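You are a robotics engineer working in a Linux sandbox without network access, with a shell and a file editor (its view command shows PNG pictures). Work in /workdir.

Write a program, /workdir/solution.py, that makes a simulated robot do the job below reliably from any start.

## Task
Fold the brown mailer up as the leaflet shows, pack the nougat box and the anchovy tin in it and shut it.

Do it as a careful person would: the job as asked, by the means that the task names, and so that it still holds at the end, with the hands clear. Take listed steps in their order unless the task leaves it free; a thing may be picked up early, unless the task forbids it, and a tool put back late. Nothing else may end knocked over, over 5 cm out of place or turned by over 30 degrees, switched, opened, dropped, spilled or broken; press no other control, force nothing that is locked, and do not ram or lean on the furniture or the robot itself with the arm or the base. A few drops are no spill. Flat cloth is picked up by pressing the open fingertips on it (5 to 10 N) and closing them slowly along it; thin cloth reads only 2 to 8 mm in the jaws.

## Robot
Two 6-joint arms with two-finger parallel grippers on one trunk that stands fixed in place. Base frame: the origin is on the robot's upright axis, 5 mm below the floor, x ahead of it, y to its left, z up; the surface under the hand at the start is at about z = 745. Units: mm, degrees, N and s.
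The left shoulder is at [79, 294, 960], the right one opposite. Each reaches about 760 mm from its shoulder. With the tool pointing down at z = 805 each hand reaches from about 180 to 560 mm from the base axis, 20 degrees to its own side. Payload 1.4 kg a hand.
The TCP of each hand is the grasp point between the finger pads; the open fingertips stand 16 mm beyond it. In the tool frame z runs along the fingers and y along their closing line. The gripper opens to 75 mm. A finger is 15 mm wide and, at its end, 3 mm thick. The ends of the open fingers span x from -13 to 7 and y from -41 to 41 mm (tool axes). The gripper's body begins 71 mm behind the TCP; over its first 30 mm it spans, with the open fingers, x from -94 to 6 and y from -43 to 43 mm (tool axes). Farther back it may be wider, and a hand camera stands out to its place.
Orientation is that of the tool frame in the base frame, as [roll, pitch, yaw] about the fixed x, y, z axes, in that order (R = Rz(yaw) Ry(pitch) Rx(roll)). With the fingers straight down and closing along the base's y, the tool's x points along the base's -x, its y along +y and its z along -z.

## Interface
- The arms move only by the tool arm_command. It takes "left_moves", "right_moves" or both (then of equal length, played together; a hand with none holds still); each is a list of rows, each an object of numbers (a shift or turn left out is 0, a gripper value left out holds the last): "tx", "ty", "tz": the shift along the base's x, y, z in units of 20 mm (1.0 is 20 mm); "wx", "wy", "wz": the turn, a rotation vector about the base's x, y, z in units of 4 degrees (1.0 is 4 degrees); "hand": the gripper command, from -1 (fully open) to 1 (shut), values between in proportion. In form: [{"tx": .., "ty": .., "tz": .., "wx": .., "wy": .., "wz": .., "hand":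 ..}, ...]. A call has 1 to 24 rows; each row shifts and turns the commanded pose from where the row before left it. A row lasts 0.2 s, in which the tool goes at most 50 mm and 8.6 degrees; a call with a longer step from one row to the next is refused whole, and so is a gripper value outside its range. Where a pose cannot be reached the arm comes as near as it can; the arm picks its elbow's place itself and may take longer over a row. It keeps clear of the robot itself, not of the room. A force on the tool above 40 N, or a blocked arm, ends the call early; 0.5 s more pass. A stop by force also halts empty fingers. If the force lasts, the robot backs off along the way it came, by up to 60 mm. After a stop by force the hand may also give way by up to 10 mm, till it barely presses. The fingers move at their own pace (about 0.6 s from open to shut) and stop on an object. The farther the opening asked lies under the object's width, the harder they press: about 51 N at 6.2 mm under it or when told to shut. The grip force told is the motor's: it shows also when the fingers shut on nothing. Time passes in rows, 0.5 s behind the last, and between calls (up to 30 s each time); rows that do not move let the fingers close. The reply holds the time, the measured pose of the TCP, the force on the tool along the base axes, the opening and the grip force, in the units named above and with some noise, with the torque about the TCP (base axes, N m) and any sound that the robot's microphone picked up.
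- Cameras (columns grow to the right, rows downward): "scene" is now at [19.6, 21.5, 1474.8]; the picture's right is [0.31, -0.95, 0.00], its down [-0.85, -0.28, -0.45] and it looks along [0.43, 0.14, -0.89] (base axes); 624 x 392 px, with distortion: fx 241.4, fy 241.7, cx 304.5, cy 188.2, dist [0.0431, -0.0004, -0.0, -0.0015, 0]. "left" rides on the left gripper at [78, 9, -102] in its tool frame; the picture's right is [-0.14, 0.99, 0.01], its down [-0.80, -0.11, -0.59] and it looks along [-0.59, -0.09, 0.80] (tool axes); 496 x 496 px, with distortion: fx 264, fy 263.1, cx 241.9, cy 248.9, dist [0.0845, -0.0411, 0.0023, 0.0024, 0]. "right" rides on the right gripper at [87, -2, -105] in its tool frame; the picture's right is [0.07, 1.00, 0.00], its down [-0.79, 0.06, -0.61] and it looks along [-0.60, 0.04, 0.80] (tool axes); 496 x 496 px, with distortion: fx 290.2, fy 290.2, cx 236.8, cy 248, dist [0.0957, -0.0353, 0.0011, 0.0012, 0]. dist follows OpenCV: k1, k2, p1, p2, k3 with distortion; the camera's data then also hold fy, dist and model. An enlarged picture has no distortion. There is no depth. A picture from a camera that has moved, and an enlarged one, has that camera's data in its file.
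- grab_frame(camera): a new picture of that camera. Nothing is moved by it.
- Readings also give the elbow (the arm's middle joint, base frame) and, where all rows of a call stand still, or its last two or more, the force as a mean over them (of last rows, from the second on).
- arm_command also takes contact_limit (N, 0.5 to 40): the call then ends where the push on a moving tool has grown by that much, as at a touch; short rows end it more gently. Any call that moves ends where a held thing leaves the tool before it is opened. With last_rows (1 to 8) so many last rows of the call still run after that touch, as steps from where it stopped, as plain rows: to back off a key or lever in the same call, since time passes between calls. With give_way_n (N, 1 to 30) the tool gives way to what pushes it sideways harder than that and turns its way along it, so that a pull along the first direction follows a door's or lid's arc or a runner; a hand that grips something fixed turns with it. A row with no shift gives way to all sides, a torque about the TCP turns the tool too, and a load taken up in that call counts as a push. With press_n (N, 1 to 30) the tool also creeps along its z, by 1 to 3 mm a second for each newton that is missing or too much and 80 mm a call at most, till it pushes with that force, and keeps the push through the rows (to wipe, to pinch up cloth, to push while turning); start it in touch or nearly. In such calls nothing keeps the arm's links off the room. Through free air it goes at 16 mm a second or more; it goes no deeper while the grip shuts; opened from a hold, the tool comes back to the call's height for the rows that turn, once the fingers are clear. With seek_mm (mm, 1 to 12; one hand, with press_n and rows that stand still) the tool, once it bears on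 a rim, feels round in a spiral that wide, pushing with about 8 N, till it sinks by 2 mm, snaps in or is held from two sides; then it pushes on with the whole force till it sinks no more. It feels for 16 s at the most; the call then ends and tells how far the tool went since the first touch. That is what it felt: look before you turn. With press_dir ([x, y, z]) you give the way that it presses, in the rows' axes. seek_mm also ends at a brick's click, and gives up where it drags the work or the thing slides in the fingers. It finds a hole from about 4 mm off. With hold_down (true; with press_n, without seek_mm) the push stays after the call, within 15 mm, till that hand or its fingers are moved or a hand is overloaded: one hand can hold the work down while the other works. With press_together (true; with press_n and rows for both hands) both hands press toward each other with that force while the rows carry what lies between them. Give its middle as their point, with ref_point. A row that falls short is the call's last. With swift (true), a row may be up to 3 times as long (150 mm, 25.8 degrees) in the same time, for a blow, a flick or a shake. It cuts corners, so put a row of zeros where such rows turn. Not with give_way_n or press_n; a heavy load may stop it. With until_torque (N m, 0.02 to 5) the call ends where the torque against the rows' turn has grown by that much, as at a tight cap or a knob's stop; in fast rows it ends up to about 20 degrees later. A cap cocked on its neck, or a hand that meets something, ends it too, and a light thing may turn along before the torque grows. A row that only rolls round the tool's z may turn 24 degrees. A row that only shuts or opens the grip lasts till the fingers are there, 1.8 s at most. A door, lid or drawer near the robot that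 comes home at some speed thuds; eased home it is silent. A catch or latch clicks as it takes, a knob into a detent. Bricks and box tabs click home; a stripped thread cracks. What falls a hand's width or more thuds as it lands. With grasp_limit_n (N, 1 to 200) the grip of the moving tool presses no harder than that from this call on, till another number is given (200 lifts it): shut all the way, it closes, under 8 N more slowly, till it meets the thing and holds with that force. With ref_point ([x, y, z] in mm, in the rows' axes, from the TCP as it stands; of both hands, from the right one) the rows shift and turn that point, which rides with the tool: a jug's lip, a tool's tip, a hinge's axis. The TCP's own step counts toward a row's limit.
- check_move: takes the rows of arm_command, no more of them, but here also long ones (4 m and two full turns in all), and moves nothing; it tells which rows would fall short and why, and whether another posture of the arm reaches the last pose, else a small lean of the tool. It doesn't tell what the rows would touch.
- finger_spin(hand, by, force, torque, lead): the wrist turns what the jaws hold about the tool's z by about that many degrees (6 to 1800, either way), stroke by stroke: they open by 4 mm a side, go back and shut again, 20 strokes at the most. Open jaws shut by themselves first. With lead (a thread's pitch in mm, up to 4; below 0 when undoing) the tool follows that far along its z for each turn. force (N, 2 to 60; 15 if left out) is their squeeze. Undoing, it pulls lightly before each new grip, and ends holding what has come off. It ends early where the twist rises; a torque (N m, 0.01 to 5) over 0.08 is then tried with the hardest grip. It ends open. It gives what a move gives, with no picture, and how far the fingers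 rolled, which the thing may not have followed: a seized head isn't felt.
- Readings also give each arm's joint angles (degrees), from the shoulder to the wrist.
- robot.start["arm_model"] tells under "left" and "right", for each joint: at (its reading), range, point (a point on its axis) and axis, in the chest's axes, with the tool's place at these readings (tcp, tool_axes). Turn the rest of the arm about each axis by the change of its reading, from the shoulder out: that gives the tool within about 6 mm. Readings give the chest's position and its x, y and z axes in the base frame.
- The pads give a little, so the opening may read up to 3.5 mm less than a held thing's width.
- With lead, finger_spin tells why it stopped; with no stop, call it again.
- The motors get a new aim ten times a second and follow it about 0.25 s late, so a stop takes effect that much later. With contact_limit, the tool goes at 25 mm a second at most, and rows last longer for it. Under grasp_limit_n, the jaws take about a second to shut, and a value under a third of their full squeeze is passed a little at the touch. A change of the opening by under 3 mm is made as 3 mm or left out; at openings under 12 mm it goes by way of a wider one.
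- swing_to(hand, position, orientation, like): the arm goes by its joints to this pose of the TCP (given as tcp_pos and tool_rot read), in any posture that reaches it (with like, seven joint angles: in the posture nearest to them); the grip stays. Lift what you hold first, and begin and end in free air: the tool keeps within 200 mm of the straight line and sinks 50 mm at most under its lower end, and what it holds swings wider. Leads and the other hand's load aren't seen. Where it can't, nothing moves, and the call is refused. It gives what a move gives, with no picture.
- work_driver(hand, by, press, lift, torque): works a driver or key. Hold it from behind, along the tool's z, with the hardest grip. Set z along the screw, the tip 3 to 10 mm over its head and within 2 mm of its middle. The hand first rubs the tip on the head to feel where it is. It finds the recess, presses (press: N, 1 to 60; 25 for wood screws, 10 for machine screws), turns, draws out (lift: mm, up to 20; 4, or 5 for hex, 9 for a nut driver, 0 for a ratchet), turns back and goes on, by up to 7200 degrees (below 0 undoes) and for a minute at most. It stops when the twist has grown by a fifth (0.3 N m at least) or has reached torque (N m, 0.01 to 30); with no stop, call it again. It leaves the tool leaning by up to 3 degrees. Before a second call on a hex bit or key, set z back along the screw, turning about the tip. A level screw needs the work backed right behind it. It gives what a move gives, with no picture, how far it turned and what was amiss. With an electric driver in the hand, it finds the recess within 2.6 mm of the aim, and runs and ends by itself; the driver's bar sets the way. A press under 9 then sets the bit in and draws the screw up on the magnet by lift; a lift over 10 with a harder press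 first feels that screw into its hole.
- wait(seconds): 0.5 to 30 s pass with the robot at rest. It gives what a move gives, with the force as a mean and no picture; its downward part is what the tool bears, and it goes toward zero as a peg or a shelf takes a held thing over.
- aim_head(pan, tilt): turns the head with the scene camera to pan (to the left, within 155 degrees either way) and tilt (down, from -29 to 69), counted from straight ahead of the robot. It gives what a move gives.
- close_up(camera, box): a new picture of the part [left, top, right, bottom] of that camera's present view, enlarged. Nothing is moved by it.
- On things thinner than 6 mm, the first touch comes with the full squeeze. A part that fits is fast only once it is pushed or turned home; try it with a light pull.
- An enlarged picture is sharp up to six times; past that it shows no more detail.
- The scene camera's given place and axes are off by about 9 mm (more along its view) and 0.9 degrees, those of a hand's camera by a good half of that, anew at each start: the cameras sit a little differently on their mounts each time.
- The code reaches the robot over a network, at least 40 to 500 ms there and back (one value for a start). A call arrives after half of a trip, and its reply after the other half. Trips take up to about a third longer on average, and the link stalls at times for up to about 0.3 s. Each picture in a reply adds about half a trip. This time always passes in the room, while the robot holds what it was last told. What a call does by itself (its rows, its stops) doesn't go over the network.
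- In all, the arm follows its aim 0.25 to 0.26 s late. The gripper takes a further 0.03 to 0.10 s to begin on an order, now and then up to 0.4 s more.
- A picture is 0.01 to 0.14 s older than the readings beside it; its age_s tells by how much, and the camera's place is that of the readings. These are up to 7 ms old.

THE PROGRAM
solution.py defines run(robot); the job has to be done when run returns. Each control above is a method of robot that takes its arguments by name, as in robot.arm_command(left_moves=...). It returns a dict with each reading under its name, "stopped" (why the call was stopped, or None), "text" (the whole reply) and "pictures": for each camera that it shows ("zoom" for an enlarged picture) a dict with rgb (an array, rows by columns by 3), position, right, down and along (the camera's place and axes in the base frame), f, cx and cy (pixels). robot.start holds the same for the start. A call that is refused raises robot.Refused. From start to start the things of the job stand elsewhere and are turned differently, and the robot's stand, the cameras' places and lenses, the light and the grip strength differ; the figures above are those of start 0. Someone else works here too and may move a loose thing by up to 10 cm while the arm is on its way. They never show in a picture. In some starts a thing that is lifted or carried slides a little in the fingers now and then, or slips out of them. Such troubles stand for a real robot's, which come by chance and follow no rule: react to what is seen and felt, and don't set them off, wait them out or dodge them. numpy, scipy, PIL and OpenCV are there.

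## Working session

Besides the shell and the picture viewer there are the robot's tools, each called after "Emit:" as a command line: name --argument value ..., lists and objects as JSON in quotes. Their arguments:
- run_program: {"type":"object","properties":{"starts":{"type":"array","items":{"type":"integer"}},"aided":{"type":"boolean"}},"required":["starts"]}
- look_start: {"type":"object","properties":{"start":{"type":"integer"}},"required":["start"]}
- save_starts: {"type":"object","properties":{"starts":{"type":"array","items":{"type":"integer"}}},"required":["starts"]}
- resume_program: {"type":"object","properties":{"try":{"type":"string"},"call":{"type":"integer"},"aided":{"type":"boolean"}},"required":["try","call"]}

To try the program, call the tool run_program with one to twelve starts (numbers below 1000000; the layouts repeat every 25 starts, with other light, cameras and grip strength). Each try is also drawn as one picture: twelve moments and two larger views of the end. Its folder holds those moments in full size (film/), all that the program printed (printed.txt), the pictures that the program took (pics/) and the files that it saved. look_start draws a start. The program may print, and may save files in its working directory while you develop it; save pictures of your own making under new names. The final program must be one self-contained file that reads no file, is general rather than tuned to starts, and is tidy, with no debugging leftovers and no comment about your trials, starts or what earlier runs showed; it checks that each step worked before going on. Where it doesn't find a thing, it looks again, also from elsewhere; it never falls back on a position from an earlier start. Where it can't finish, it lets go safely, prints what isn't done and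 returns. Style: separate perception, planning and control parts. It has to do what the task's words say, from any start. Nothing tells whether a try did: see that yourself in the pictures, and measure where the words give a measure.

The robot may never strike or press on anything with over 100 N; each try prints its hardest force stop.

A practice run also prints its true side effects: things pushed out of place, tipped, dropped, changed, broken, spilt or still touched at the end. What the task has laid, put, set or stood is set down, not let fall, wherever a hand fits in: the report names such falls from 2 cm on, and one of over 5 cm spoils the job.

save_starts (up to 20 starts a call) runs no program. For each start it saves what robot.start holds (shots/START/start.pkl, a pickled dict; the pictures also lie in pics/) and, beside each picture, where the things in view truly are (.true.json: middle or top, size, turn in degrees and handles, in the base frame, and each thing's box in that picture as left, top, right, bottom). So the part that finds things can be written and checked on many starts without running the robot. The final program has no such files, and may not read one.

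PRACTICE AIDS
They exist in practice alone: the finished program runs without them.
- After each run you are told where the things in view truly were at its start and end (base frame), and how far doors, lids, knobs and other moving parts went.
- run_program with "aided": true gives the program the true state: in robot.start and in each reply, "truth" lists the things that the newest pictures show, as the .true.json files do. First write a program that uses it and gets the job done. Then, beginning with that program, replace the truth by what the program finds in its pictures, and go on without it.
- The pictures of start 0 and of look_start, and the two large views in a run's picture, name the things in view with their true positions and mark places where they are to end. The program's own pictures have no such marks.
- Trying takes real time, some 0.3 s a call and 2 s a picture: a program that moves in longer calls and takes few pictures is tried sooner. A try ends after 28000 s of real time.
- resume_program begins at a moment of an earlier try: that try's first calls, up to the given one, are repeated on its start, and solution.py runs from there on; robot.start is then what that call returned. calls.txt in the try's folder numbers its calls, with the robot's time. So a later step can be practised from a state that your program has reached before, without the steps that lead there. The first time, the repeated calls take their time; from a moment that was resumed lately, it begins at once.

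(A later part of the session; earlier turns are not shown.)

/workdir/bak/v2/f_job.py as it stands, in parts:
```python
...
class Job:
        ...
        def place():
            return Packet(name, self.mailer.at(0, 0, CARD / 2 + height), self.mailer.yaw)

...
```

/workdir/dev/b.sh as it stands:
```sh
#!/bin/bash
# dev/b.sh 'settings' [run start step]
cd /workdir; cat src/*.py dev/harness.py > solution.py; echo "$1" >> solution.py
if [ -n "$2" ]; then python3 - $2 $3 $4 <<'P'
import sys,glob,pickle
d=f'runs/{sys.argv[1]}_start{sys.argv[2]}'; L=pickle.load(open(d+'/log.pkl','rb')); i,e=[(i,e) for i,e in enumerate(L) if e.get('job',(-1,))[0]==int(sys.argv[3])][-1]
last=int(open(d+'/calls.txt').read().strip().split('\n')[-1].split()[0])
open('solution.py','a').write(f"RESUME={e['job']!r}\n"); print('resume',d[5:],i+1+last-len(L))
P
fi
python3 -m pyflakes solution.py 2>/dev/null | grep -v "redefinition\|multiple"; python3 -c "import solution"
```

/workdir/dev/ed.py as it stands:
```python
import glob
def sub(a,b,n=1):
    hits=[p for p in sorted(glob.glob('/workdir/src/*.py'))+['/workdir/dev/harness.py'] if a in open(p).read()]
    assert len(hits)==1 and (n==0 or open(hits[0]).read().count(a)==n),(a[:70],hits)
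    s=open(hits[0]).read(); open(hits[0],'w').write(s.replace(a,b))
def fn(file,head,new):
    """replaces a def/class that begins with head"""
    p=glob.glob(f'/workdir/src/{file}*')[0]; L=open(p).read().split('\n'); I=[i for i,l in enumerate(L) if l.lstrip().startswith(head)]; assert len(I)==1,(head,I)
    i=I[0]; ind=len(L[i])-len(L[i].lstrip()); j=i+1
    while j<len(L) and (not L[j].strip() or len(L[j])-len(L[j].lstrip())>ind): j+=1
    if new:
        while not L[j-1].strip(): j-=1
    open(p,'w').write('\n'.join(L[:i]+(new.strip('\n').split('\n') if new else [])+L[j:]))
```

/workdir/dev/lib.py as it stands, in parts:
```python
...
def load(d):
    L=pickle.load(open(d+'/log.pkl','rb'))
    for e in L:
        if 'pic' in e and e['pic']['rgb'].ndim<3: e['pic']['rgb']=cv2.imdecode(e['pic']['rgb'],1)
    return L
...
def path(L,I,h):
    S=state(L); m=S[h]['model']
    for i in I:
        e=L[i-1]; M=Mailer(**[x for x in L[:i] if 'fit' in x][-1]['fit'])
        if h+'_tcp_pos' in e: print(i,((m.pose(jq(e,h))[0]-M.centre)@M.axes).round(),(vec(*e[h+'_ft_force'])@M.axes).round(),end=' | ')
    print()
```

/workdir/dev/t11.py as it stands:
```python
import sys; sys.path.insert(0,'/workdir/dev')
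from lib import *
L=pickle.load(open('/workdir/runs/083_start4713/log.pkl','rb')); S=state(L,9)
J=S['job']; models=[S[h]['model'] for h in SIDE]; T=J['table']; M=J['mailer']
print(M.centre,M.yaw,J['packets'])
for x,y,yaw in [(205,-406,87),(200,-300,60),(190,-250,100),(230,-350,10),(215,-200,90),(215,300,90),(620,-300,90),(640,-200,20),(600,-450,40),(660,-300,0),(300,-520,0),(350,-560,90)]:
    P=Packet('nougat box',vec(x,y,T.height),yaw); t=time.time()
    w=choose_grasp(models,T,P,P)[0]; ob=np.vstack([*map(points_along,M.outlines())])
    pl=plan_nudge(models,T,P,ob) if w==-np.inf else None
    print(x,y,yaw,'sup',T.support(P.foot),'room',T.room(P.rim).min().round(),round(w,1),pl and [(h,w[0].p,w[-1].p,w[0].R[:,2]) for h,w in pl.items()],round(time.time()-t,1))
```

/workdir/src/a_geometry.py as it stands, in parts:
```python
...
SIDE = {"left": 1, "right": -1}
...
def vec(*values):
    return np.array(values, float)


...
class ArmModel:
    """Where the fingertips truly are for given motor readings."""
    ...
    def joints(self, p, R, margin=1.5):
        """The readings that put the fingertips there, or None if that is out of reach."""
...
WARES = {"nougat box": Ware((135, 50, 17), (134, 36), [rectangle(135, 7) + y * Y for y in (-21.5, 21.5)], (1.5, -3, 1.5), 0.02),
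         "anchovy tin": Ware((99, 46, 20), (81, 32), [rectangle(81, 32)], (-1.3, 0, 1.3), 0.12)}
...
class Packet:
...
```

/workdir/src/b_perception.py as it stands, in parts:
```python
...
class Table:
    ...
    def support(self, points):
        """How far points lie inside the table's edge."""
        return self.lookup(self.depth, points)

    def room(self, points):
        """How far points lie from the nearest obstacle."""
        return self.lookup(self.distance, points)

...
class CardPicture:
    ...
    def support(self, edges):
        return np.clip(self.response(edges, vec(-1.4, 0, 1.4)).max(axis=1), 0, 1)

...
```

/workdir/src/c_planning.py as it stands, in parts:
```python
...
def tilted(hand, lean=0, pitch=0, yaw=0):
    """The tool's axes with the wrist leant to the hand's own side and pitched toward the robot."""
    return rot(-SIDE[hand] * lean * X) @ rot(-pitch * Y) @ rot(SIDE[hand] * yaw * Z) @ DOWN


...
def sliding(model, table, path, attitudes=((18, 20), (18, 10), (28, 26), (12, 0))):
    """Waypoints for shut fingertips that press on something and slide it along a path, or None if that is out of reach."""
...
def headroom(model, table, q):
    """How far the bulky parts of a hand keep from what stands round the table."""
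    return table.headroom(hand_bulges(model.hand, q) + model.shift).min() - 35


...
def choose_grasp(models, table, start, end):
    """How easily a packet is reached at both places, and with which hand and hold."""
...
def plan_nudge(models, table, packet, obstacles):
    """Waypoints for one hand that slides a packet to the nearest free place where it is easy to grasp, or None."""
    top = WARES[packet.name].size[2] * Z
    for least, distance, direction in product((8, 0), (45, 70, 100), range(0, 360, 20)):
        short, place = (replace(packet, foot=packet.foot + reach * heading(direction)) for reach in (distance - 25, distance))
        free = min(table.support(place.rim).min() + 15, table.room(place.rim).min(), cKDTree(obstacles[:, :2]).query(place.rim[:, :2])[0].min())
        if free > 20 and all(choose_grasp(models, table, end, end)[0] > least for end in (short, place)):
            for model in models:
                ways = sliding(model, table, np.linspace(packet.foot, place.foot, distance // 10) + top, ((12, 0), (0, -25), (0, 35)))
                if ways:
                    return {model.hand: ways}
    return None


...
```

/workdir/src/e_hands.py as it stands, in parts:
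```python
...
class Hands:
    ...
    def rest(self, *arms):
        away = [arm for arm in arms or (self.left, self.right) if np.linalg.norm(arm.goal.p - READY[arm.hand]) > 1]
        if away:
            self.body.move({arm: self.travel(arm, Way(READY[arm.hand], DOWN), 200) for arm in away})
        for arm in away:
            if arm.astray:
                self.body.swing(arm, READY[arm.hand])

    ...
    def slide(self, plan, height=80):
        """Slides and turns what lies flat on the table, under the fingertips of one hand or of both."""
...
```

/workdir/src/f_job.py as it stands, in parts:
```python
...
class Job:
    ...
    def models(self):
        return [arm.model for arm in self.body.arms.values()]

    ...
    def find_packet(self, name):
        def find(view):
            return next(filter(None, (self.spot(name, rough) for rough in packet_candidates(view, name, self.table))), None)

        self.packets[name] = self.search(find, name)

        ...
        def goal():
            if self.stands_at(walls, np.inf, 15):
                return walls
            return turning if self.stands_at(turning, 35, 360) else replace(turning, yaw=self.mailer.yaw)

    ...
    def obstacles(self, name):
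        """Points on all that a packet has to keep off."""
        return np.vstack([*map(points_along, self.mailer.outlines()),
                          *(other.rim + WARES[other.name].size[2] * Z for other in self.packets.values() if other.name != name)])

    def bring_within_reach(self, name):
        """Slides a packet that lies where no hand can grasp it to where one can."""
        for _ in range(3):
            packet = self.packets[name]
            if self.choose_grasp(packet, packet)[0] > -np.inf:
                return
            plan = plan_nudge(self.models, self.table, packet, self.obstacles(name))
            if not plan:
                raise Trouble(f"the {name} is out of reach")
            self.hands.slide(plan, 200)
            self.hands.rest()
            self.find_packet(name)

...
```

```bash
cd /workdir && cat >> dev/t11.py <<'E'
for yaw in (0,10,30,60,90,120,150):
  print(yaw)
  for y in (-200,-300,-350,-400):
    print('  ',y,' '.join(f"{choose_grasp(models,T,P,P)[0]:.0f}/{T.room(P.rim).min():.0f}" for P in [Packet('nougat box',vec(x,y,T.height),yaw) for x in range(220,420,20)]))
E
python3 dev/t11.py | tail -35
```

```text
0
   -200 -inf/42 -inf/62 -inf/82 12/102 12/116 13/99 13/83 13/66 13/49 13/29
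   -300 -inf/42 -inf/62 -inf/82 12/90 12/72 13/54 13/37 13/20 13/0 12/-18
   -350 -inf/42 -inf/62 -inf/82 12/64 12/45 13/27 13/13 12/-8 12/-25 6/-43
   -400 -inf/42 -inf/62 -inf/58 12/41 12/25 13/8 12/-13 12/-31 5/-49 -1/-67
10
   -200 -inf/39 -inf/59 -inf/79 11/99 12/119 13/103 13/86 13/68 13/49 13/33
   -300 -inf/39 -inf/59 -inf/79 11/92 12/74 13/58 13/41 13/23 13/5 12/-16
   -350 -inf/39 -inf/59 -inf/79 11/65 12/48 13/33 13/16 12/-6 12/-22 6/-38
   -400 -inf/39 -inf/59 -inf/62 11/45 12/27 13/10 12/-11 11/-29 4/-48 -2/-63
30
   -200 -inf/39 10/59 -inf/79 11/99 13/119 13/114 13/96 13/80 13/63 13/47
   -300 -inf/39 -inf/59 -inf/79 11/99 13/87 13/69 13/52 13/34 13/16 12/-6
   -350 -inf/39 -inf/59 -inf/79 11/79 13/63 13/45 13/27 13/12 11/-10 5/-27
   -400 -inf/39 -inf/59 -inf/74 12/56 13/38 13/19 12/-2 10/-17 3/-34 -3/-51
60
   -200 -inf/55 11/75 12/95 12/115 12/135 12/144 12/128 12/110 12/92 12/75
   -300 -inf/55 11/75 12/95 12/115 12/115 12/98 12/79 12/60 12/43 12/27
   -350 -inf/55 11/75 12/95 12/108 12/90 12/74 12/58 12/40 12/21 6/5
   -400 -inf/55 12/75 12/95 12/83 12/65 12/50 12/34 10/16 4/-7 -2/-22
90
   -200 -inf/85 12/105 12/125 12/145 12/137 12/120 12/102 12/84 12/66 12/47
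   -300 -inf/85 12/105 12/124 12/106 12/88 12/69 12/50 12/34 12/19 11/0
   -350 -inf/85 12/105 12/97 12/81 12/64 12/48 12/30 12/13 11/-9 7/-26
   -400 -inf/85 12/93 12/75 12/57 12/41 12/24 11/5 10/-16 5/-33 -1/-49
120
   -200 -inf/55 11/75 12/95 12/115 12/120 12/101 12/82 12/64 12/48 12/31
   -300 -inf/55 11/75 12/95 12/87 12/70 12/55 12/37 12/20 12/2 12/-17
   -350 -inf/55 11/75 12/84 12/66 12/48 12/31 12/13 12/-10 11/-26 7/-41
   -400 -inf/55 11/75 12/58 12/40 12/24 12/6 12/-12 11/-30 3/-48 -2/-66
150
   -200 -inf/39 -inf/59 -inf/79 11/99 13/119 13/102 13/85 13/68 13/50 13/33
   -300 -inf/39 -inf/59 -inf/79 11/90 13/73 13/56 13/40 13/23 13/5 13/-16
   -350 -inf/39 -inf/59 -inf/79 11/65 13/48 13/31 13/15 13/-7 12/-22 11/-40
   -400 -inf/39 -inf/59 -inf/61 11/43 13/26 13/10 13/-11 12/-29 11/-47 4/-63
```

```bash
cd /workdir && python3 - <<'E'
s=open('dev/t11.py').read(); s=s[:s.index('for yaw in (0,10')]
open('dev/t11.py','w').write(s)
exec(s[:s.index('for x,y,yaw in')])
m=models[1]
for att in ((12,0),(0,-12),(0,-25),(0,35),(0,0,60),(0,-12,60),(0,-20,60),(0,-12,90),(0,-20,90),(0,-12,-60),(0,-20,-90),(0,0,-130),(0,-15,-130)):
  print(att)
  for y in (-200,-300,-400):
    o=''
    for x in range(180,400,20):
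        q=m.joints(vec(x,y,752),tilted('right',*att),6); o+='    -' if q is None else f'{headroom(m,T,q):5.0f}'
    print('  ',y,o)
E
```

```text
[413.4  11.3 736. ] -0.4518690451640619 {'nougat box': Packet(name='nougat box', foot=array([ 293. , -422.5,  734.5]), yaw=np.int64(89)), 'anchovy tin': Packet(name='anchovy tin', foot=array([551. , 407.5, 734.5]), yaw=np.int64(0))}
(12, 0)
   -200     -    -    -    -    -  130  114   95   76   58   42
   -300     -    -    -    -    -   82   65   47   31   14   -6
   -400     -    -    -    -    -   26   10   -6  -23  -41  -59
(0, -12)
   -200     -   86  106  126  140  121  102   85   69   52   36
   -300     -   86  106  102   84   67   49   28   10   -8  -25
   -400     -   80   64   47   26    8   -9  -27  -43  -60  -78
(0, -25)
   -200     -  122  134  117   99   82   67   52   44   33   15
   -300     -   94   76   58   40   20    2  -16  -34  -51  -64
   -400     -   39   18    0  -17  -35  -51  -68  -86 -103 -119
(0, 35)
   -200     -    -    -    -    -    -    -    -    -  122  116
   -300     -    -    -    -    -    -    -    -    -   90   72
   -400     -    -    -    -    -    -    -    -    -   41   26
(0, 0, 60)
   -200     -    -    -  120  141  145  126  108   90   74   57
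   -300     -    -    -  120  114   97   82   64   46   29   13
   -400     -    -    -   86   67   51   31   16   -3  -21  -38
(0, -12, 60)
   -200     -    -    -  151  141  124  105   87   69   52   31
   -300     -    -    -   99   82   65   47   29   11   -6  -24
   -400     -    -    -   50   25   10   -7  -24  -41  -59  -77
(0, -20, 60)
   -200     -    -  149  132  114   97   78   59   42   22    7
   -300     -    -   90   74   56   38   20    2  -15  -33  -51
   -400     -    -   41   16    1  -15  -33  -50  -68  -86 -103
(0, -12, 90)
   -200     -    -    -  128  148  140  122  104   86   67   48
   -300     -    -    -  113   97   83   65   49   27   12   -6
   -400     -    -    -   65   49   28   10   -7  -23  -41  -58
(0, -20, 90)
   -200     -    -  121  141  131  114   96   80   61   40   22
   -300     -    -  105   89   74   57   40   19    3  -14  -32
   -400     -    -   57   37   19    2  -15  -31  -49  -67  -85
(0, -12, -60)
   -200     -    -    -  158  177  159  142  126  109   93   79
   -300     -    -    -  146  126  107   89   73   56   36   19
   -400     -    -    -   84   66   52   32   15   -3  -19  -36
(0, -20, -90)
   -200     -    -  120  140  160  159  141  123  105   88   69
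   -300     -    -  119  139  124  105   88   71   55   34   16
   -400     -    -  100   81   65   51   30   13   -4  -20  -38
(0, 0, -130)
   -200     -    -    -    -    -  113  133  136  117   98   81
   -300     -    -    -    -    -    -    -    -    -    -    -
   -400     -    -    -    -    -    -    -    -    -    -    -
(0, -15, -130)
   -200     -    -    -    -  125  136  117   98   80   64    -
   -300     -    -    -    -    -    -    -    -    -    -    -
   -400     -    -    -    -    -    -    -    -    -    -    -
```

```bash
cd /workdir && python3 - <<'E'
exec(open('/workdir/dev/ed.py').read())
sub("((12, 0), (0, -25), (0, 35)))","((12, 0), (0, -12), (0, -25), (0, 35)))")
E
python3 dev/t11.py | cut -c1-200; cat runs/0[5678]*/out.txt | grep -o "SAW.* w-\?[0-9]*$" | grep -o "w-\?[0-9]*$" | sort | uniq -c | sort -k2 | tr '\n' ' '; python3 - <<'E'
import sys; sys.path.insert(0,'/workdir/dev')
from lib import *
import json
models=[ArmModel(h) for h in SIDE]
class T:
    def headroom(s,p): return np.array([500.])
seen=set()
for d in sorted(glob.glob('/workdir/shots/*')):
    s=int(d.split('/')[-1])
    for f in glob.glob(d+'/pics/*.true.json'):
        J=json.load(open(f)); J=J if isinstance(J,list) else J.get('things',J)
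        for t in J:
            if t['name'] in WARES and (s,t['name']) not in seen:
                seen.add((s,t['name'])); P=Packet(t['name'],vec(*t['centre'][:2],t['foot_top_z'][0]),t['yaw']); w=choose_grasp(models,T(),P,P)[0]
                if w<8 or P.foot[0]<290: print(s,t['name'],P.foot,P.yaw,round(w,1))
print(len(seen))
E
```

```text
[413.4  11.3 736. ] -0.4518690451640619 {'nougat box': Packet(name='nougat box', foot=array([ 293. , -422.5,  734.5]), yaw=np.int64(89)), 'anchovy tin': Packet(name='anchovy tin', foot=array([551. , 4
205 -406 87 sup [45.] room 67.0 -inf [('right', array([ 205. , -406. ,  751.5]), array([ 280.2, -378.6,  751.5]), array([-0.2,  0. , -1. ]))] 0.2
200 -300 60 sup [30.] room 35.0 -inf [('right', array([ 200. , -300. ,  751.5]), array([ 280. , -300. ,  751.5]), array([-0.2,  0. , -1. ]))] 0.1
190 -250 100 sup [20.] room 44.0 -inf [('right', array([ 190. , -250. ,  751.5]), array([ 270. , -250. ,  751.5]), array([-0.4,  0. , -0.9]))] 0.1
230 -350 10 sup [65.] room 49.0 -inf [('right', array([ 230. , -350. ,  751.5]), array([ 305.2, -322.6,  751.5]), array([-0.2,  0. , -1. ]))] 0.1
215 -200 90 sup [40.] room 80.0 -inf [('right', array([ 215. , -200. ,  751.5]), array([ 270. , -200. ,  751.5]), array([-0.2,  0. , -1. ]))] 0.0
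215 300 90 sup [-60.2] room 80.0 -inf None 0.0
620 -300 90 sup [-21.2] room -140.0 -inf None 0.0
640 -200 20 sup [32.] room -30.0 -15.2 None 0.0
600 -450 40 sup [-101.2] room -220.0 -68.9 None 0.0
660 -300 0 sup [-49.5] room -120.0 -27.8 None 0.0
300 -520 0 sup [85.1] room -36.0 11.6 None 0.0
350 -560 90 sup [21.2] room -42.0 -5.7 None 0.0
      1 w10      14 w11      63 w12     204 w13       3 w6       1 w7       1 w9 6 nougat box [241. 533. 741.] -19.0 12.9
50
```

```bash
cd /workdir && python3 - <<'E'
exec(open('/workdir/dev/ed.py').read())
fn('f','def bring_within_reach','''
    def bring_within_reach(self, name):
        """Slides a packet that lies where it can hardly be grasped to a better place."""
        for _ in range(3):
            packet = self.packets[name]
            plan = self.choose_grasp(packet, packet)[0] < -5 and plan_nudge(self.models, self.table, packet, self.obstacles(name))
            if not plan:
                return
            self.hands.slide(plan, 200)
            self.hands.rest()
            self.find_packet(name)
''')
open('/workdir/dev/harness.py','a').write('''
def shove():
    pack=Job.pack
    def f(j,name):
        P=j.packets[name]; goal=replace(P,foot=vec(215,P.foot[1],P.foot[2]))
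        if abs(P.foot[1])<440 and j.table.support(goal.rim).min()>0 and P.foot[0]<340:
            m=j.body.arms['left' if P.foot[1]>0 else 'right'].model
            w=sliding(m,j.table,np.linspace(P.foot,goal.foot,8)+WARES[name].size[2]*Z,((0,-12),(0,-25)))
            if w: print('SHOVE'); j.hands.slide({m.hand:w},200); j.hands.rest()
        pack(j,name)
    Job.pack=f
''')
E
dev/b.sh 'shove()'
```

```text
(no output)
```

Emit:
run_program --starts '[4204,4713,4919,5022,2305,2000]' --aided true

```text
start 4204: the program ran to its end; ended at 1458 s after 818 calls; force stops 1, the hardest at 40 N; side effects: none; picture: runs/087_start4204/film.png
truly, at the start (base frame, mm): brown mailer middle [405.0, 171.0, 734.0], turned -174.0 degrees; nougat box middle [393.0, 462.0, 741.0], turned 31.0 degrees; brown mailer inside top [406.0, 167.0, 736.0], turned -174.0 degrees; anchovy tin middle [382.0, -194.0, 743.0], turned 121.0 degrees; brown mailer right lid wing middle [320.0, -7.0, 734.0], turned to 0.0 degrees (shut 90.0, open 0.0); brown mailer right back ear middle [301.0, 76.0, 734.0], turned to 0.0 degrees (shut 90.0, open 0.0); brown mailer lid middle [423.0, 4.0, 734.0], turned to -0.0 degrees (shut 90.0, open 0.0); brown mailer right wall top middle [248.0, 154.0, 734.0], turned to -0.0 degrees (shut 90.0, open 0.0); brown mailer tuck flap middle [432.0, -75.0, 734.0], turned to -0.0 degrees (shut 90.0, open 0.0); brown mailer right inner wall middle [215.0, 150.0, 734.0], turned to -0.0 degrees (shut 90.0, open 0.0); brown mailer right outer wall middle [282.0, 157.0, 734.0], turned to -0.0 degrees (shut 90.0, open 0.0); brown mailer back wall middle [415.0, 86.0, 734.0], turned to -0.0 degrees (shut 90.0, open 0.0); brown mailer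 right front ear middle [283.0, 241.0, 734.0], turned to -0.0 degrees (shut 90.0, open 0.0); brown mailer front wall middle [396.0, 254.0, 734.0], turned to 0.0 degrees (shut 90.0, open 0.0); brown mailer left front ear middle [510.0, 265.0, 734.0], turned to -0.0 degrees (shut 90.0, open 0.0); brown mailer left lid wing middle [527.0, 15.0, 734.0], turned to 0.0 degrees (shut 90.0, open 0.0)
truly, at the end (base frame, mm): brown mailer left wall top middle [323.0, 19.0, 795.0], turned to 92.8 degrees (shut 90.0, open 0.0); brown mailer front wall middle [414.0, -35.0, 764.0], turned to 89.3 degrees (shut 90.0, open 0.0); brown mailer tuck flap middle [414.0, -32.0, 764.0], turned to 88.1 degrees (shut 90.0, open 0.0); brown mailer left lid wing middle [332.0, 20.0, 771.0], turned to 91.5 degrees (shut 90.0, open 0.0); brown mailer left outer wall middle [319.0, 19.0, 765.0], turned to 89.6 degrees (shut 90.0, open 0.0); brown mailer left inner wall middle [327.0, 19.0, 765.0], turned to 86.5 degrees (shut 90.0, open 0.0); brown mailer lid middle [413.0, 20.0, 793.0], turned to 91.4 degrees (shut 90.0, open 0.0); brown mailer back wall middle [412.0, 73.0, 765.0], turned to 91.1 degrees (shut 90.0, open 0.0); brown mailer right front ear middle [503.0, -10.0, 764.0], turned to 89.5 degrees (shut 90.0, open 0.0); mailer leaflet middle [637.0, -276.0, 865.0], turned -100.0 degrees; brown mailer right wall top middle [503.0, 21.0, 795.0], turned to 91.5 degrees (shut 90.0, open 0.0); brown mailer right lid wing middle [494.0, 22.0, 770.0], turned to 92.1 degrees (shut 90.0, open 0.0); brown mailer right inner wall middle [499.0, 21.0, 765.0], turned to 87.8 degrees (shut 90.0, open 0.0); brown mailer right outer wall middle [506.0, 21.0, 765.0], turned to 89.6 degrees (shut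 90.0, open 0.0)
truly, parts that move: brown mailer right lid wing turns from 90 (shut) to 0 (open) degrees: 0 at the start, 0 to 158.7 on the way, 92.1 at the end; brown mailer right back ear turns from 90 (shut) to 0 (open) degrees: 0 at the start, -75 to 147.6 on the way, 89.5 at the end; brown mailer lid turns from 90 (shut) to 0 (open) degrees: -0 at the start, -99.9 to 91.5 on the way, 91.4 at the end; brown mailer right wall top turns from 90 (shut) to 0 (open) degrees: -0 at the start, -0 to 99.5 on the way, 91.5 at the end; brown mailer tuck flap turns from 90 (shut) to 0 (open) degrees: -0 at the start, -12.7 to 118 on the way, 88.1 at the end; brown mailer right inner wall turns from 90 (shut) to 0 (open) degrees: -0 at the start, -0 to 99 on the way, 87.8 at the end; brown mailer right outer wall turns from 90 (shut) to 0 (open) degrees: -0 at the start, -0 to 90.5 on the way, 89.6 at the end; brown mailer back wall turns from 90 (shut) to 0 (open) degrees: -0 at the start, -0 to 160 on the way, 91.1 at the end

start 4713: the program ran to its end; ended at 1611 s after 801 calls; force stops 0; side effects: none; picture: runs/087_start4713/film.png
truly, at the start (base frame, mm): brown mailer middle [470.0, 102.0, 736.0], turned 143.0 degrees; nougat box middle [298.0, -346.0, 743.0], turned 99.0 degrees; brown mailer inside top [468.0, 99.0, 737.0], turned 143.0 degrees; anchovy tin middle [515.0, 331.0, 744.0], turned 19.0 degrees; brown mailer tuck flap middle [322.0, -95.0, 736.0], turned to -0.0 degrees (shut 90.0, open 0.0); brown mailer lid middle [370.0, -32.0, 736.0], turned to -0.0 degrees (shut 90.0, open 0.0); brown mailer right lid wing middle [286.0, 30.0, 736.0], turned to 0.0 degrees (shut 90.0, open 0.0); brown mailer left lid wing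 middle [453.0, -95.0, 736.0], turned to 0.0 degrees (shut 90.0, open 0.0); brown mailer back wall middle [419.0, 34.0, 736.0], turned to -0.0 degrees (shut 90.0, open 0.0); brown mailer right back ear middle [329.0, 104.0, 736.0], turned to -0.0 degrees (shut 90.0, open 0.0); brown mailer left back ear middle [511.0, -32.0, 736.0], turned to 0.0 degrees (shut 90.0, open 0.0); brown mailer right outer wall middle [371.0, 177.0, 736.0], turned to -0.0 degrees (shut 90.0, open 0.0); brown mailer left outer wall middle [569.0, 28.0, 736.0], turned to -0.0 degrees (shut 90.0, open 0.0); brown mailer right wall top middle [344.0, 197.0, 736.0], turned to 0.0 degrees (shut 90.0, open 0.0); brown mailer left wall top middle [597.0, 8.0, 736.0], turned to 0.0 degrees (shut 90.0, open 0.0); brown mailer right inner wall middle [317.0, 217.0, 736.0], turned to 0.0 degrees (shut 90.0, open 0.0)
truly, at the end (base frame, mm): brown mailer left front ear middle [329.0, -25.0, 765.0], turned to 89.5 degrees (shut 90.0, open 0.0); brown mailer left wall top middle [330.0, 6.0, 797.0], turned to 93.0 degrees (shut 90.0, open 0.0); brown mailer front wall middle [419.0, -50.0, 766.0], turned to 89.4 degrees (shut 90.0, open 0.0); brown mailer tuck flap middle [419.0, -47.0, 765.0], turned to 88.1 degrees (shut 90.0, open 0.0); mailer leaflet middle [511.0, -433.0, 867.0], turned -119.0 degrees; brown mailer left lid wing middle [339.0, 7.0, 772.0], turned to 92.2 degrees (shut 90.0, open 0.0); brown mailer left outer wall middle [326.0, 6.0, 766.0], turned to 89.6 degrees (shut 90.0, open 0.0); brown mailer left inner wall middle [333.0, 6.0, 766.0], turned to 86.3 degrees (shut 90.0, open 0.0); brown mailer lid middle [420.0, 4.0, 794.0], turned to 91.5 degrees (shut 90.0, open 0.0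); brown mailer right front ear middle [509.0, -28.0, 765.0], turned to 89.5 degrees (shut 90.0, open 0.0); brown mailer right wall top middle [510.0, 2.0, 797.0], turned to 90.2 degrees (shut 90.0, open 0.0); brown mailer back wall middle [421.0, 57.0, 766.0], turned to 91.0 degrees (shut 90.0, open 0.0); brown mailer right lid wing middle [500.0, 3.0, 772.0], turned to 94.6 degrees (shut 90.0, open 0.0); brown mailer right inner wall middle [506.0, 2.0, 767.0], turned to 89.1 degrees (shut 90.0, open 0.0); brown mailer right outer wall middle [513.0, 2.0, 766.0], turned to 89.5 degrees (shut 90.0, open 0.0)
truly, parts that move: brown mailer tuck flap turns from 90 (shut) to 0 (open) degrees: -0 at the start, -12.5 to 118.4 on the way, 88.1 at the end; brown mailer lid turns from 90 (shut) to 0 (open) degrees: -0 at the start, -100.1 to 91.5 on the way, 91.5 at the end; brown mailer right lid wing turns from 90 (shut) to 0 (open) degrees: 0 at the start, 0 to 161.7 on the way, 94.6 at the end; brown mailer left lid wing turns from 90 (shut) to 0 (open) degrees: 0 at the start, 0 to 157.7 on the way, 92.2 at the end; brown mailer back wall turns from 90 (shut) to 0 (open) degrees: -0 at the start, -0 to 158.2 on the way, 91 at the end; brown mailer right back ear turns from 90 (shut) to 0 (open) degrees: -0 at the start, -69.3 to 151.6 on the way, 89.5 at the end; brown mailer left back ear turns from 90 (shut) to 0 (open) degrees: 0 at the start, -69.3 to 150.1 on the way, 89.5 at the end; brown mailer right outer wall turns from 90 (shut) to 0 (open) degrees: -0 at the start, -0 to 90.4 on the way, 89.5 at the end

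start 4919: the program ran to its end; ended at 1535 s after 804 calls; force stops 1, the hardest at 40 N; side effects: none; picture: runs/087_start4919/film.png
truly, at the start (base frame, mm): brown mailer middle [410.0, -26.0, 736.0], turned -75.0 degrees; nougat box middle [436.0, 301.0, 743.0], turned -85.0 degrees; brown mailer inside top [413.0, -25.0, 737.0], turned -75.0 degrees; anchovy tin middle [386.0, -321.0, 744.0], turned -35.0 degrees; brown mailer left inner wall middle [359.0, 158.0, 736.0], turned to 0.0 degrees (shut 90.0, open 0.0); brown mailer left wall top middle [368.0, 126.0, 736.0], turned to 0.0 degrees (shut 90.0, open 0.0); brown mailer right front ear middle [360.0, -158.0, 736.0], turned to -0.0 degrees (shut 90.0, open 0.0); brown mailer left outer wall middle [377.0, 93.0, 736.0], turned to -0.0 degrees (shut 90.0, open 0.0); brown mailer right outer wall middle [442.0, -146.0, 736.0], turned to -0.0 degrees (shut 90.0, open 0.0); brown mailer right wall top middle [451.0, -178.0, 736.0], turned to -0.0 degrees (shut 90.0, open 0.0); brown mailer left back ear middle [459.0, 105.0, 736.0], turned to 0.0 degrees (shut 90.0, open 0.0); brown mailer left front ear middle [299.0, 61.0, 736.0], turned to -0.0 degrees (shut 90.0, open 0.0); brown mailer right inner wall middle [460.0, -210.0, 736.0], turned to 0.0 degrees (shut 90.0, open 0.0); brown mailer front wall middle [328.0, -49.0, 736.0], turned to 0.0 degrees (shut 90.0, open 0.0); brown mailer right back ear middle [520.0, -114.0, 736.0], turned to -0.0 degrees (shut 90.0, open 0.0); brown mailer left lid wing middle [544.0, 119.0, 736.0], turned to 0.0 degrees (shut 90.0, open 0.0)
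truly, at the end (base frame, mm): brown mailer left wall top middle [330.0, 9.0, 796.0], turned to 92.8 degrees (shut 90.0, open 0.0); brown mailer front wall middle [421.0, -44.0, 766.0], turned to 89.4 degrees (shut 90.0, open 0.0); brown mailer tuck flap middle [421.0, -41.0, 765.0], turned to 88.1 degrees (shut 90.0, open 0.0); brown mailer left lid wing middle [338.0, 10.0, 772.0], turned to 89.9 degrees (shut 90.0, open 0.0); brown mailer left outer wall middle [327.0, 9.0, 766.0], turned to 89.6 degrees (shut 90.0, open 0.0); brown mailer left inner wall middle [334.0, 9.0, 766.0], turned to 86.5 degrees (shut 90.0, open 0.0); brown mailer lid middle [420.0, 11.0, 794.0], turned to 91.5 degrees (shut 90.0, open 0.0); brown mailer left back ear middle [330.0, 38.0, 764.0], turned to 89.5 degrees (shut 90.0, open 0.0); steel barrel middle [311.0, 654.0, 779.0], turned -138.0 degrees; brown mailer right front ear middle [511.0, -19.0, 765.0], turned to 89.5 degrees (shut 90.0, open 0.0); brown mailer right wall top middle [511.0, 12.0, 797.0], turned to 91.1 degrees (shut 90.0, open 0.0); mailer leaflet middle [593.0, -426.0, 867.0], turned -108.0 degrees; brown mailer back wall middle [419.0, 64.0, 766.0], turned to 91.0 degrees (shut 90.0, open 0.0); brown mailer right lid wing middle [503.0, 13.0, 772.0], turned to 89.0 degrees (shut 90.0, open 0.0); brown mailer right inner wall middle [507.0, 12.0, 766.0], turned to 88.2 degrees (shut 90.0, open 0.0); brown mailer right outer wall middle [514.0, 12.0, 766.0], turned to 89.6 degrees (shut 90.0, open 0.0)
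truly, parts that move: brown mailer left inner wall turns from 90 (shut) to 0 (open) degrees: 0 at the start, -1.2 to 106.5 on the way, 86.5 at the end; brown mailer left wall top turns from 90 (shut) to 0 (open) degrees: 0 at the start, -1.1 to 99 on the way, 92.8 at the end; brown mailer right front ear turns from 90 (shut) to 0 (open) degrees: -0 at the start, -74.9 to 146.1 on the way, 89.5 at the end; brown mailer left outer wall turns from 90 (shut) to 0 (open) degrees: -0 at the start, -0 to 90.4 on the way, 89.6 at the end; brown mailer right outer wall turns from 90 (shut) to 0 (open) degrees: -0 at the start, -0 to 90.5 on the way, 89.6 at the end; brown mailer right wall top turns from 90 (shut) to 0 (open) degrees: -0 at the start, -1.1 to 98.5 on the way, 91.1 at the end; brown mailer left back ear turns from 90 (shut) to 0 (open) degrees: 0 at the start, -72 to 146.9 on the way, 89.5 at the end; brown mailer left front ear turns from 90 (shut) to 0 (open) degrees: -0 at the start, -74.9 to 146.3 on the way, 89.5 at the end

start 5022: the program ran to its end; ended at 1961 s after 1017 calls; force stops 0; side effects: none; picture: runs/087_start5022/film.png
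truly, at the start (base frame, mm): brown mailer middle [469.0, 74.0, 739.0], turned -76.0 degrees; nougat box middle [436.0, -301.0, 746.0], turned -117.0 degrees; brown mailer inside top [472.0, 75.0, 740.0], turned -76.0 degrees; anchovy tin middle [401.0, 414.0, 748.0], turned 98.0 degrees; brown mailer left front ear middle [361.0, 165.0, 739.0], turned to -0.0 degrees (shut 90.0, open 0.0); brown mailer left inner wall middle [424.0, 260.0, 739.0], turned to 0.0 degrees (shut 90.0, open 0.0); brown mailer left wall top middle [431.0, 228.0, 739.0], turned to 0.0 degrees (shut 90.0, open 0.0); brown mailer left outer wall middle [439.0, 195.0, 739.0], turned to -0.0 degrees (shut 90.0, open 0.0); brown mailer front wall middle [387.0, 54.0, 739.0], turned to 0.0 degrees (shut 90.0, open 0.0); brown mailer left back ear middle [523.0, 204.0, 739.0], turned to 0.0 degrees (shut 90.0, open 0.0); brown mailer back wall middle [551.0, 94.0, 739.0], turned to -0.0 degrees (shut 90.0, open 0.0); brown mailer left lid wing middle [607.0, 215.0, 739.0], turned to 0.0 degrees (shut 90.0, open 0.0); brown mailer right front ear middle [414.0, -56.0, 739.0], turned to -0.0 degrees (shut 90.0, open 0.0); brown mailer right outer wall middle [498.0, -46.0, 739.0], turned to -0.0 degrees (shut 90.0, open 0.0); brown mailer lid middle [631.0, 114.0, 739.0], turned to -0.0 degrees (shut 90.0, open 0.0); brown mailer right back ear middle [576.0, -17.0, 739.0], turned to -0.0 degrees (shut 90.0, open 0.0)
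truly, at the end (base frame, mm): brown mailer middle [421.0, -41.0, 739.0], turned 10.0 degrees; nougat box middle [426.0, -40.0, 749.0], turned -170.0 degrees; brown mailer left wall top middle [333.0, -58.0, 800.0], turned to 92.6 degrees (shut 90.0, open 0.0); brown mailer left lid wing middle [344.0, -59.0, 787.0], turned to 97.5 degrees (shut 90.0, open 0.0); brown mailer left outer wall middle [329.0, -58.0, 770.0], turned to 89.6 degrees (shut 90.0, open 0.0); brown mailer tuck flap middle [431.0, -91.0, 790.0], turned to 98.7 degrees (shut 90.0, open 0.0); brown mailer left inner wall middle [336.0, -57.0, 770.0], turned to 86.7 degrees (shut 90.0, open 0.0); brown mailer front wall middle [431.0, -95.0, 769.0], turned to 89.6 degrees (shut 90.0, open 0.0); brown mailer lid middle [421.0, -40.0, 809.0], turned to 79.3 degrees (shut 90.0, open 0.0); brown mailer left back ear middle [327.0, -28.0, 768.0], turned to 89.5 degrees (shut 90.0, open 0.0); brown mailer back wall middle [412.0, 11.0, 770.0], turned to 91.1 degrees (shut 90.0, open 0.0); brown mailer right lid wing middle [499.0, -30.0, 787.0], turned to 98.8 degrees (shut 90.0, open 0.0); brown mailer right wall top middle [510.0, -25.0, 800.0], turned to 89.5 degrees (shut 90.0, open 0.0); brown mailer right inner wall middle [506.0, -26.0, 770.0], turned to 89.8 degrees (shut 90.0, open 0.0); brown mailer right outer wall middle [513.0, -25.0, 770.0], turned to 89.5 degrees (shut 90.0, open 0.0)
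truly, parts that move: brown mailer left front ear turns from 90 (shut) to 0 (open) degrees: -0 at the start, -78.5 to 144.8 on the way, 89.5 at the end; brown mailer left inner wall turns from 90 (shut) to 0 (open) degrees: 0 at the start, 0 to 106.2 on the way, 86.7 at the end; brown mailer left wall top turns from 90 (shut) to 0 (open) degrees: 0 at the start, 0 to 99.7 on the way, 92.6 at the end; brown mailer left outer wall turns from 90 (shut) to 0 (open) degrees: -0 at the start, -0 to 91 on the way, 89.6 at the end; brown mailer front wall turns from 90 (shut) to 0 (open) degrees: 0 at the start, 0 to 161.1 on the way, 89.6 at the end; brown mailer left back ear turns from 90 (shut) to 0 (open) degrees: 0 at the start, -74.6 to 149.7 on the way, 89.5 at the end; brown mailer back wall turns from 90 (shut) to 0 (open) degrees: -0 at the start, -0 to 159.9 on the way, 91.1 at the end; brown mailer left lid wing turns from 90 (shut) to 0 (open) degrees: 0 at the start, 0 to 167.3 on the way, 97.5 at the end

start 2305: the program ran to its end; ended at 1493 s after 833 calls; force stops 0; side effects: none; picture: runs/087_start2305/film.png
truly, at the start (base frame, mm): brown mailer middle [450.0, -121.0, 748.0], turned -107.0 degrees; nougat box middle [595.0, 168.0, 755.0], turned 126.0 degrees; brown mailer inside top [454.0, -122.0, 750.0], turned -107.0 degrees; anchovy tin middle [374.0, -380.0, 756.0], turned -35.0 degrees; brown mailer right front ear middle [337.0, -205.0, 748.0], turned to -0.0 degrees (shut 90.0, open 0.0); brown mailer right inner wall middle [394.0, -304.0, 748.0], turned to 0.0 degrees (shut 90.0, open 0.0); brown mailer right wall top middle [404.0, -272.0, 748.0], turned to 0.0 degrees (shut 90.0, open 0.0); brown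 mailer right outer wall middle [414.0, -239.0, 748.0], turned to -0.0 degrees (shut 90.0, open 0.0); brown mailer front wall middle [370.0, -96.0, 748.0], turned to 0.0 degrees (shut 90.0, open 0.0); brown mailer right back ear middle [496.0, -254.0, 748.0], turned to -0.0 degrees (shut 90.0, open 0.0); piston middle [388.0, 671.0, 771.0], turned -46.0 degrees; brown mailer back wall middle [531.0, -146.0, 748.0], turned to -0.0 degrees (shut 90.0, open 0.0); brown mailer right lid wing middle [580.0, -270.0, 748.0], turned to 0.0 degrees (shut 90.0, open 0.0); steel barrel middle [528.0, 643.0, 792.0], turned -44.0 degrees; brown mailer left front ear middle [404.0, 12.0, 748.0], turned to -0.0 degrees (shut 90.0, open 0.0); brown mailer left outer wall middle [487.0, -2.0, 748.0], turned to -0.0 degrees (shut 90.0, open 0.0)
truly, at the end (base frame, mm): brown mailer left wall top middle [336.0, 9.0, 809.0], turned to 92.8 degrees (shut 90.0, open 0.0); brown mailer front wall middle [426.0, -44.0, 778.0], turned to 89.3 degrees (shut 90.0, open 0.0); brown mailer tuck flap middle [426.0, -41.0, 777.0], turned to 88.1 degrees (shut 90.0, open 0.0); brown mailer left lid wing middle [344.0, 11.0, 784.0], turned to 89.7 degrees (shut 90.0, open 0.0); brown mailer left outer wall middle [332.0, 9.0, 779.0], turned to 89.6 degrees (shut 90.0, open 0.0); brown mailer left inner wall middle [340.0, 9.0, 779.0], turned to 86.5 degrees (shut 90.0, open 0.0); brown mailer lid middle [426.0, 11.0, 807.0], turned to 91.4 degrees (shut 90.0, open 0.0); brown mailer right front ear middle [516.0, -20.0, 778.0], turned to 89.5 degrees (shut 90.0, open 0.0); brown mailer right wall top middle [516.0, 11.0, 809.0], turned to 90.0 degrees (shut 90.0, open 0.0); brown mailer back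 wall middle [426.0, 64.0, 779.0], turned to 91.1 degrees (shut 90.0, open 0.0); brown mailer right lid wing middle [506.0, 12.0, 784.0], turned to 94.5 degrees (shut 90.0, open 0.0); brown mailer right inner wall middle [512.0, 11.0, 779.0], turned to 89.4 degrees (shut 90.0, open 0.0); brown mailer right outer wall middle [520.0, 11.0, 779.0], turned to 89.5 degrees (shut 90.0, open 0.0); piston middle [388.0, 671.0, 771.0], turned -46.0 degrees; steel barrel middle [528.0, 643.0, 792.0], turned -44.0 degrees
truly, parts that move: brown mailer right front ear turns from 90 (shut) to 0 (open) degrees: -0 at the start, -73.9 to 148.4 on the way, 89.5 at the end; brown mailer right inner wall turns from 90 (shut) to 0 (open) degrees: 0 at the start, 0 to 110.2 on the way, 89.4 at the end; brown mailer right wall top turns from 90 (shut) to 0 (open) degrees: 0 at the start, 0 to 99.5 on the way, 90 at the end; brown mailer right outer wall turns from 90 (shut) to 0 (open) degrees: -0 at the start, -0 to 90.4 on the way, 89.5 at the end; brown mailer front wall turns from 90 (shut) to 0 (open) degrees: 0 at the start, 0 to 159.7 on the way, 89.3 at the end; brown mailer right back ear turns from 90 (shut) to 0 (open) degrees: -0 at the start, -75 to 145.9 on the way, 89.5 at the end; brown mailer back wall turns from 90 (shut) to 0 (open) degrees: -0 at the start, -0 to 160 on the way, 91.1 at the end; brown mailer right lid wing turns from 90 (shut) to 0 (open) degrees: 0 at the start, 0 to 162.6 on the way, 94.5 at the end

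start 2000: the program ran to its end; ended at 1508 s after 739 calls; force stops 0; side effects: none; picture: runs/087_start2000/film.png
truly, at the start (base frame, mm): brown mailer middle [375.0, 78.0, 747.0], turned -71.0 degrees; nougat box middle [330.0, 462.0, 754.0], turned 44.0 degrees; brown mailer inside top [379.0, 80.0, 748.0], turned -71.0 degrees; anchovy tin middle [382.0, -292.0, 755.0], turned 9.0 degrees; brown mailer right front ear middle [334.0, -56.0, 747.0], turned to -0.0 degrees (shut 90.0, open 0.0); brown mailer right outer wall middle [416.0, -39.0, 747.0], turned to -0.0 degrees (shut 90.0, open 0.0); brown mailer right wall top middle [427.0, -71.0, 747.0], turned to 0.0 degrees (shut 90.0, open 0.0); brown mailer right inner wall middle [438.0, -102.0, 747.0], turned to 0.0 degrees (shut 90.0, open 0.0); brown mailer front wall middle [296.0, 51.0, 747.0], turned to 0.0 degrees (shut 90.0, open 0.0); brown mailer right back ear middle [491.0, -2.0, 747.0], turned to -0.0 degrees (shut 90.0, open 0.0); brown mailer left front ear middle [259.0, 158.0, 747.0], turned to -0.0 degrees (shut 90.0, open 0.0); brown mailer left outer wall middle [334.0, 195.0, 747.0], turned to -0.0 degrees (shut 90.0, open 0.0); brown mailer left wall top middle [323.0, 227.0, 747.0], turned to 0.0 degrees (shut 90.0, open 0.0); brown mailer left inner wall middle [312.0, 259.0, 747.0], turned to 0.0 degrees (shut 90.0, open 0.0); brown mailer back wall middle [455.0, 106.0, 747.0], turned to -0.0 degrees (shut 90.0, open 0.0); brown mailer left back ear middle [416.0, 213.0, 747.0], turned to 0.0 degrees (shut 90.0, open 0.0)
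truly, at the end (base frame, mm): brown mailer left wall top middle [316.0, 2.0, 808.0], turned to 92.8 degrees (shut 90.0, open 0.0); brown mailer front wall middle [407.0, -52.0, 777.0], turned to 89.3 degrees (shut 90.0, open 0.0); brown mailer tuck flap middle [407.0, -49.0, 776.0], turned to 88.2 degrees (shut 90.0, open 0.0); brown mailer left lid wing middle [326.0, 3.0, 783.0], turned to 94.2 degrees (shut 90.0, open 0.0); brown mailer left outer wall middle [313.0, 2.0, 777.0], turned to 89.6 degrees (shut 90.0, open 0.0); brown mailer left inner wall middle [320.0, 2.0, 777.0], turned to 86.5 degrees (shut 90.0, open 0.0); brown mailer lid middle [407.0, 2.0, 805.0], turned to 91.4 degrees (shut 90.0, open 0.0); brown mailer left back ear middle [317.0, 32.0, 775.0], turned to 89.5 degrees (shut 90.0, open 0.0); brown mailer right front ear middle [497.0, -29.0, 776.0], turned to 89.5 degrees (shut 90.0, open 0.0); brown mailer right wall top middle [497.0, 2.0, 808.0], turned to 89.9 degrees (shut 90.0, open 0.0); brown mailer back wall middle [407.0, 55.0, 777.0], turned to 91.2 degrees (shut 90.0, open 0.0); brown mailer right lid wing middle [488.0, 3.0, 783.0], turned to 91.3 degrees (shut 90.0, open 0.0); mailer leaflet middle [630.0, -290.0, 878.0], turned -102.0 degrees; brown mailer right inner wall middle [493.0, 2.0, 778.0], turned to 89.4 degrees (shut 90.0, open 0.0); brown mailer right outer wall middle [500.0, 2.0, 777.0], turned to 89.5 degrees (shut 90.0, open 0.0)
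truly, parts that move: brown mailer right front ear turns from 90 (shut) to 0 (open) degrees: -0 at the start, -75.5 to 152.6 on the way, 89.5 at the end; brown mailer right outer wall turns from 90 (shut) to 0 (open) degrees: -0 at the start, -0 to 91 on the way, 89.5 at the end; brown mailer right wall top turns from 90 (shut) to 0 (open) degrees: 0 at the start, -1.3 to 96.1 on the way, 89.9 at the end; brown mailer right inner wall turns from 90 (shut) to 0 (open) degrees: 0 at the start, -1.3 to 111.2 on the way, 89.4 at the end; brown mailer front wall turns from 90 (shut) to 0 (open) degrees: 0 at the start, 0 to 160.2 on the way, 89.3 at the end; brown mailer right back ear turns from 90 (shut) to 0 (open) degrees: -0 at the start, -73.7 to 150.1 on the way, 89.5 at the end; brown mailer left front ear turns from 90 (shut) to 0 (open) degrees: -0 at the start, -75.5 to 147.1 on the way, 89.5 at the end; brown mailer left outer wall turns from 90 (shut) to 0 (open) degrees: -0 at the start, -0 to 90.8 on the way, 89.6 at the end
```

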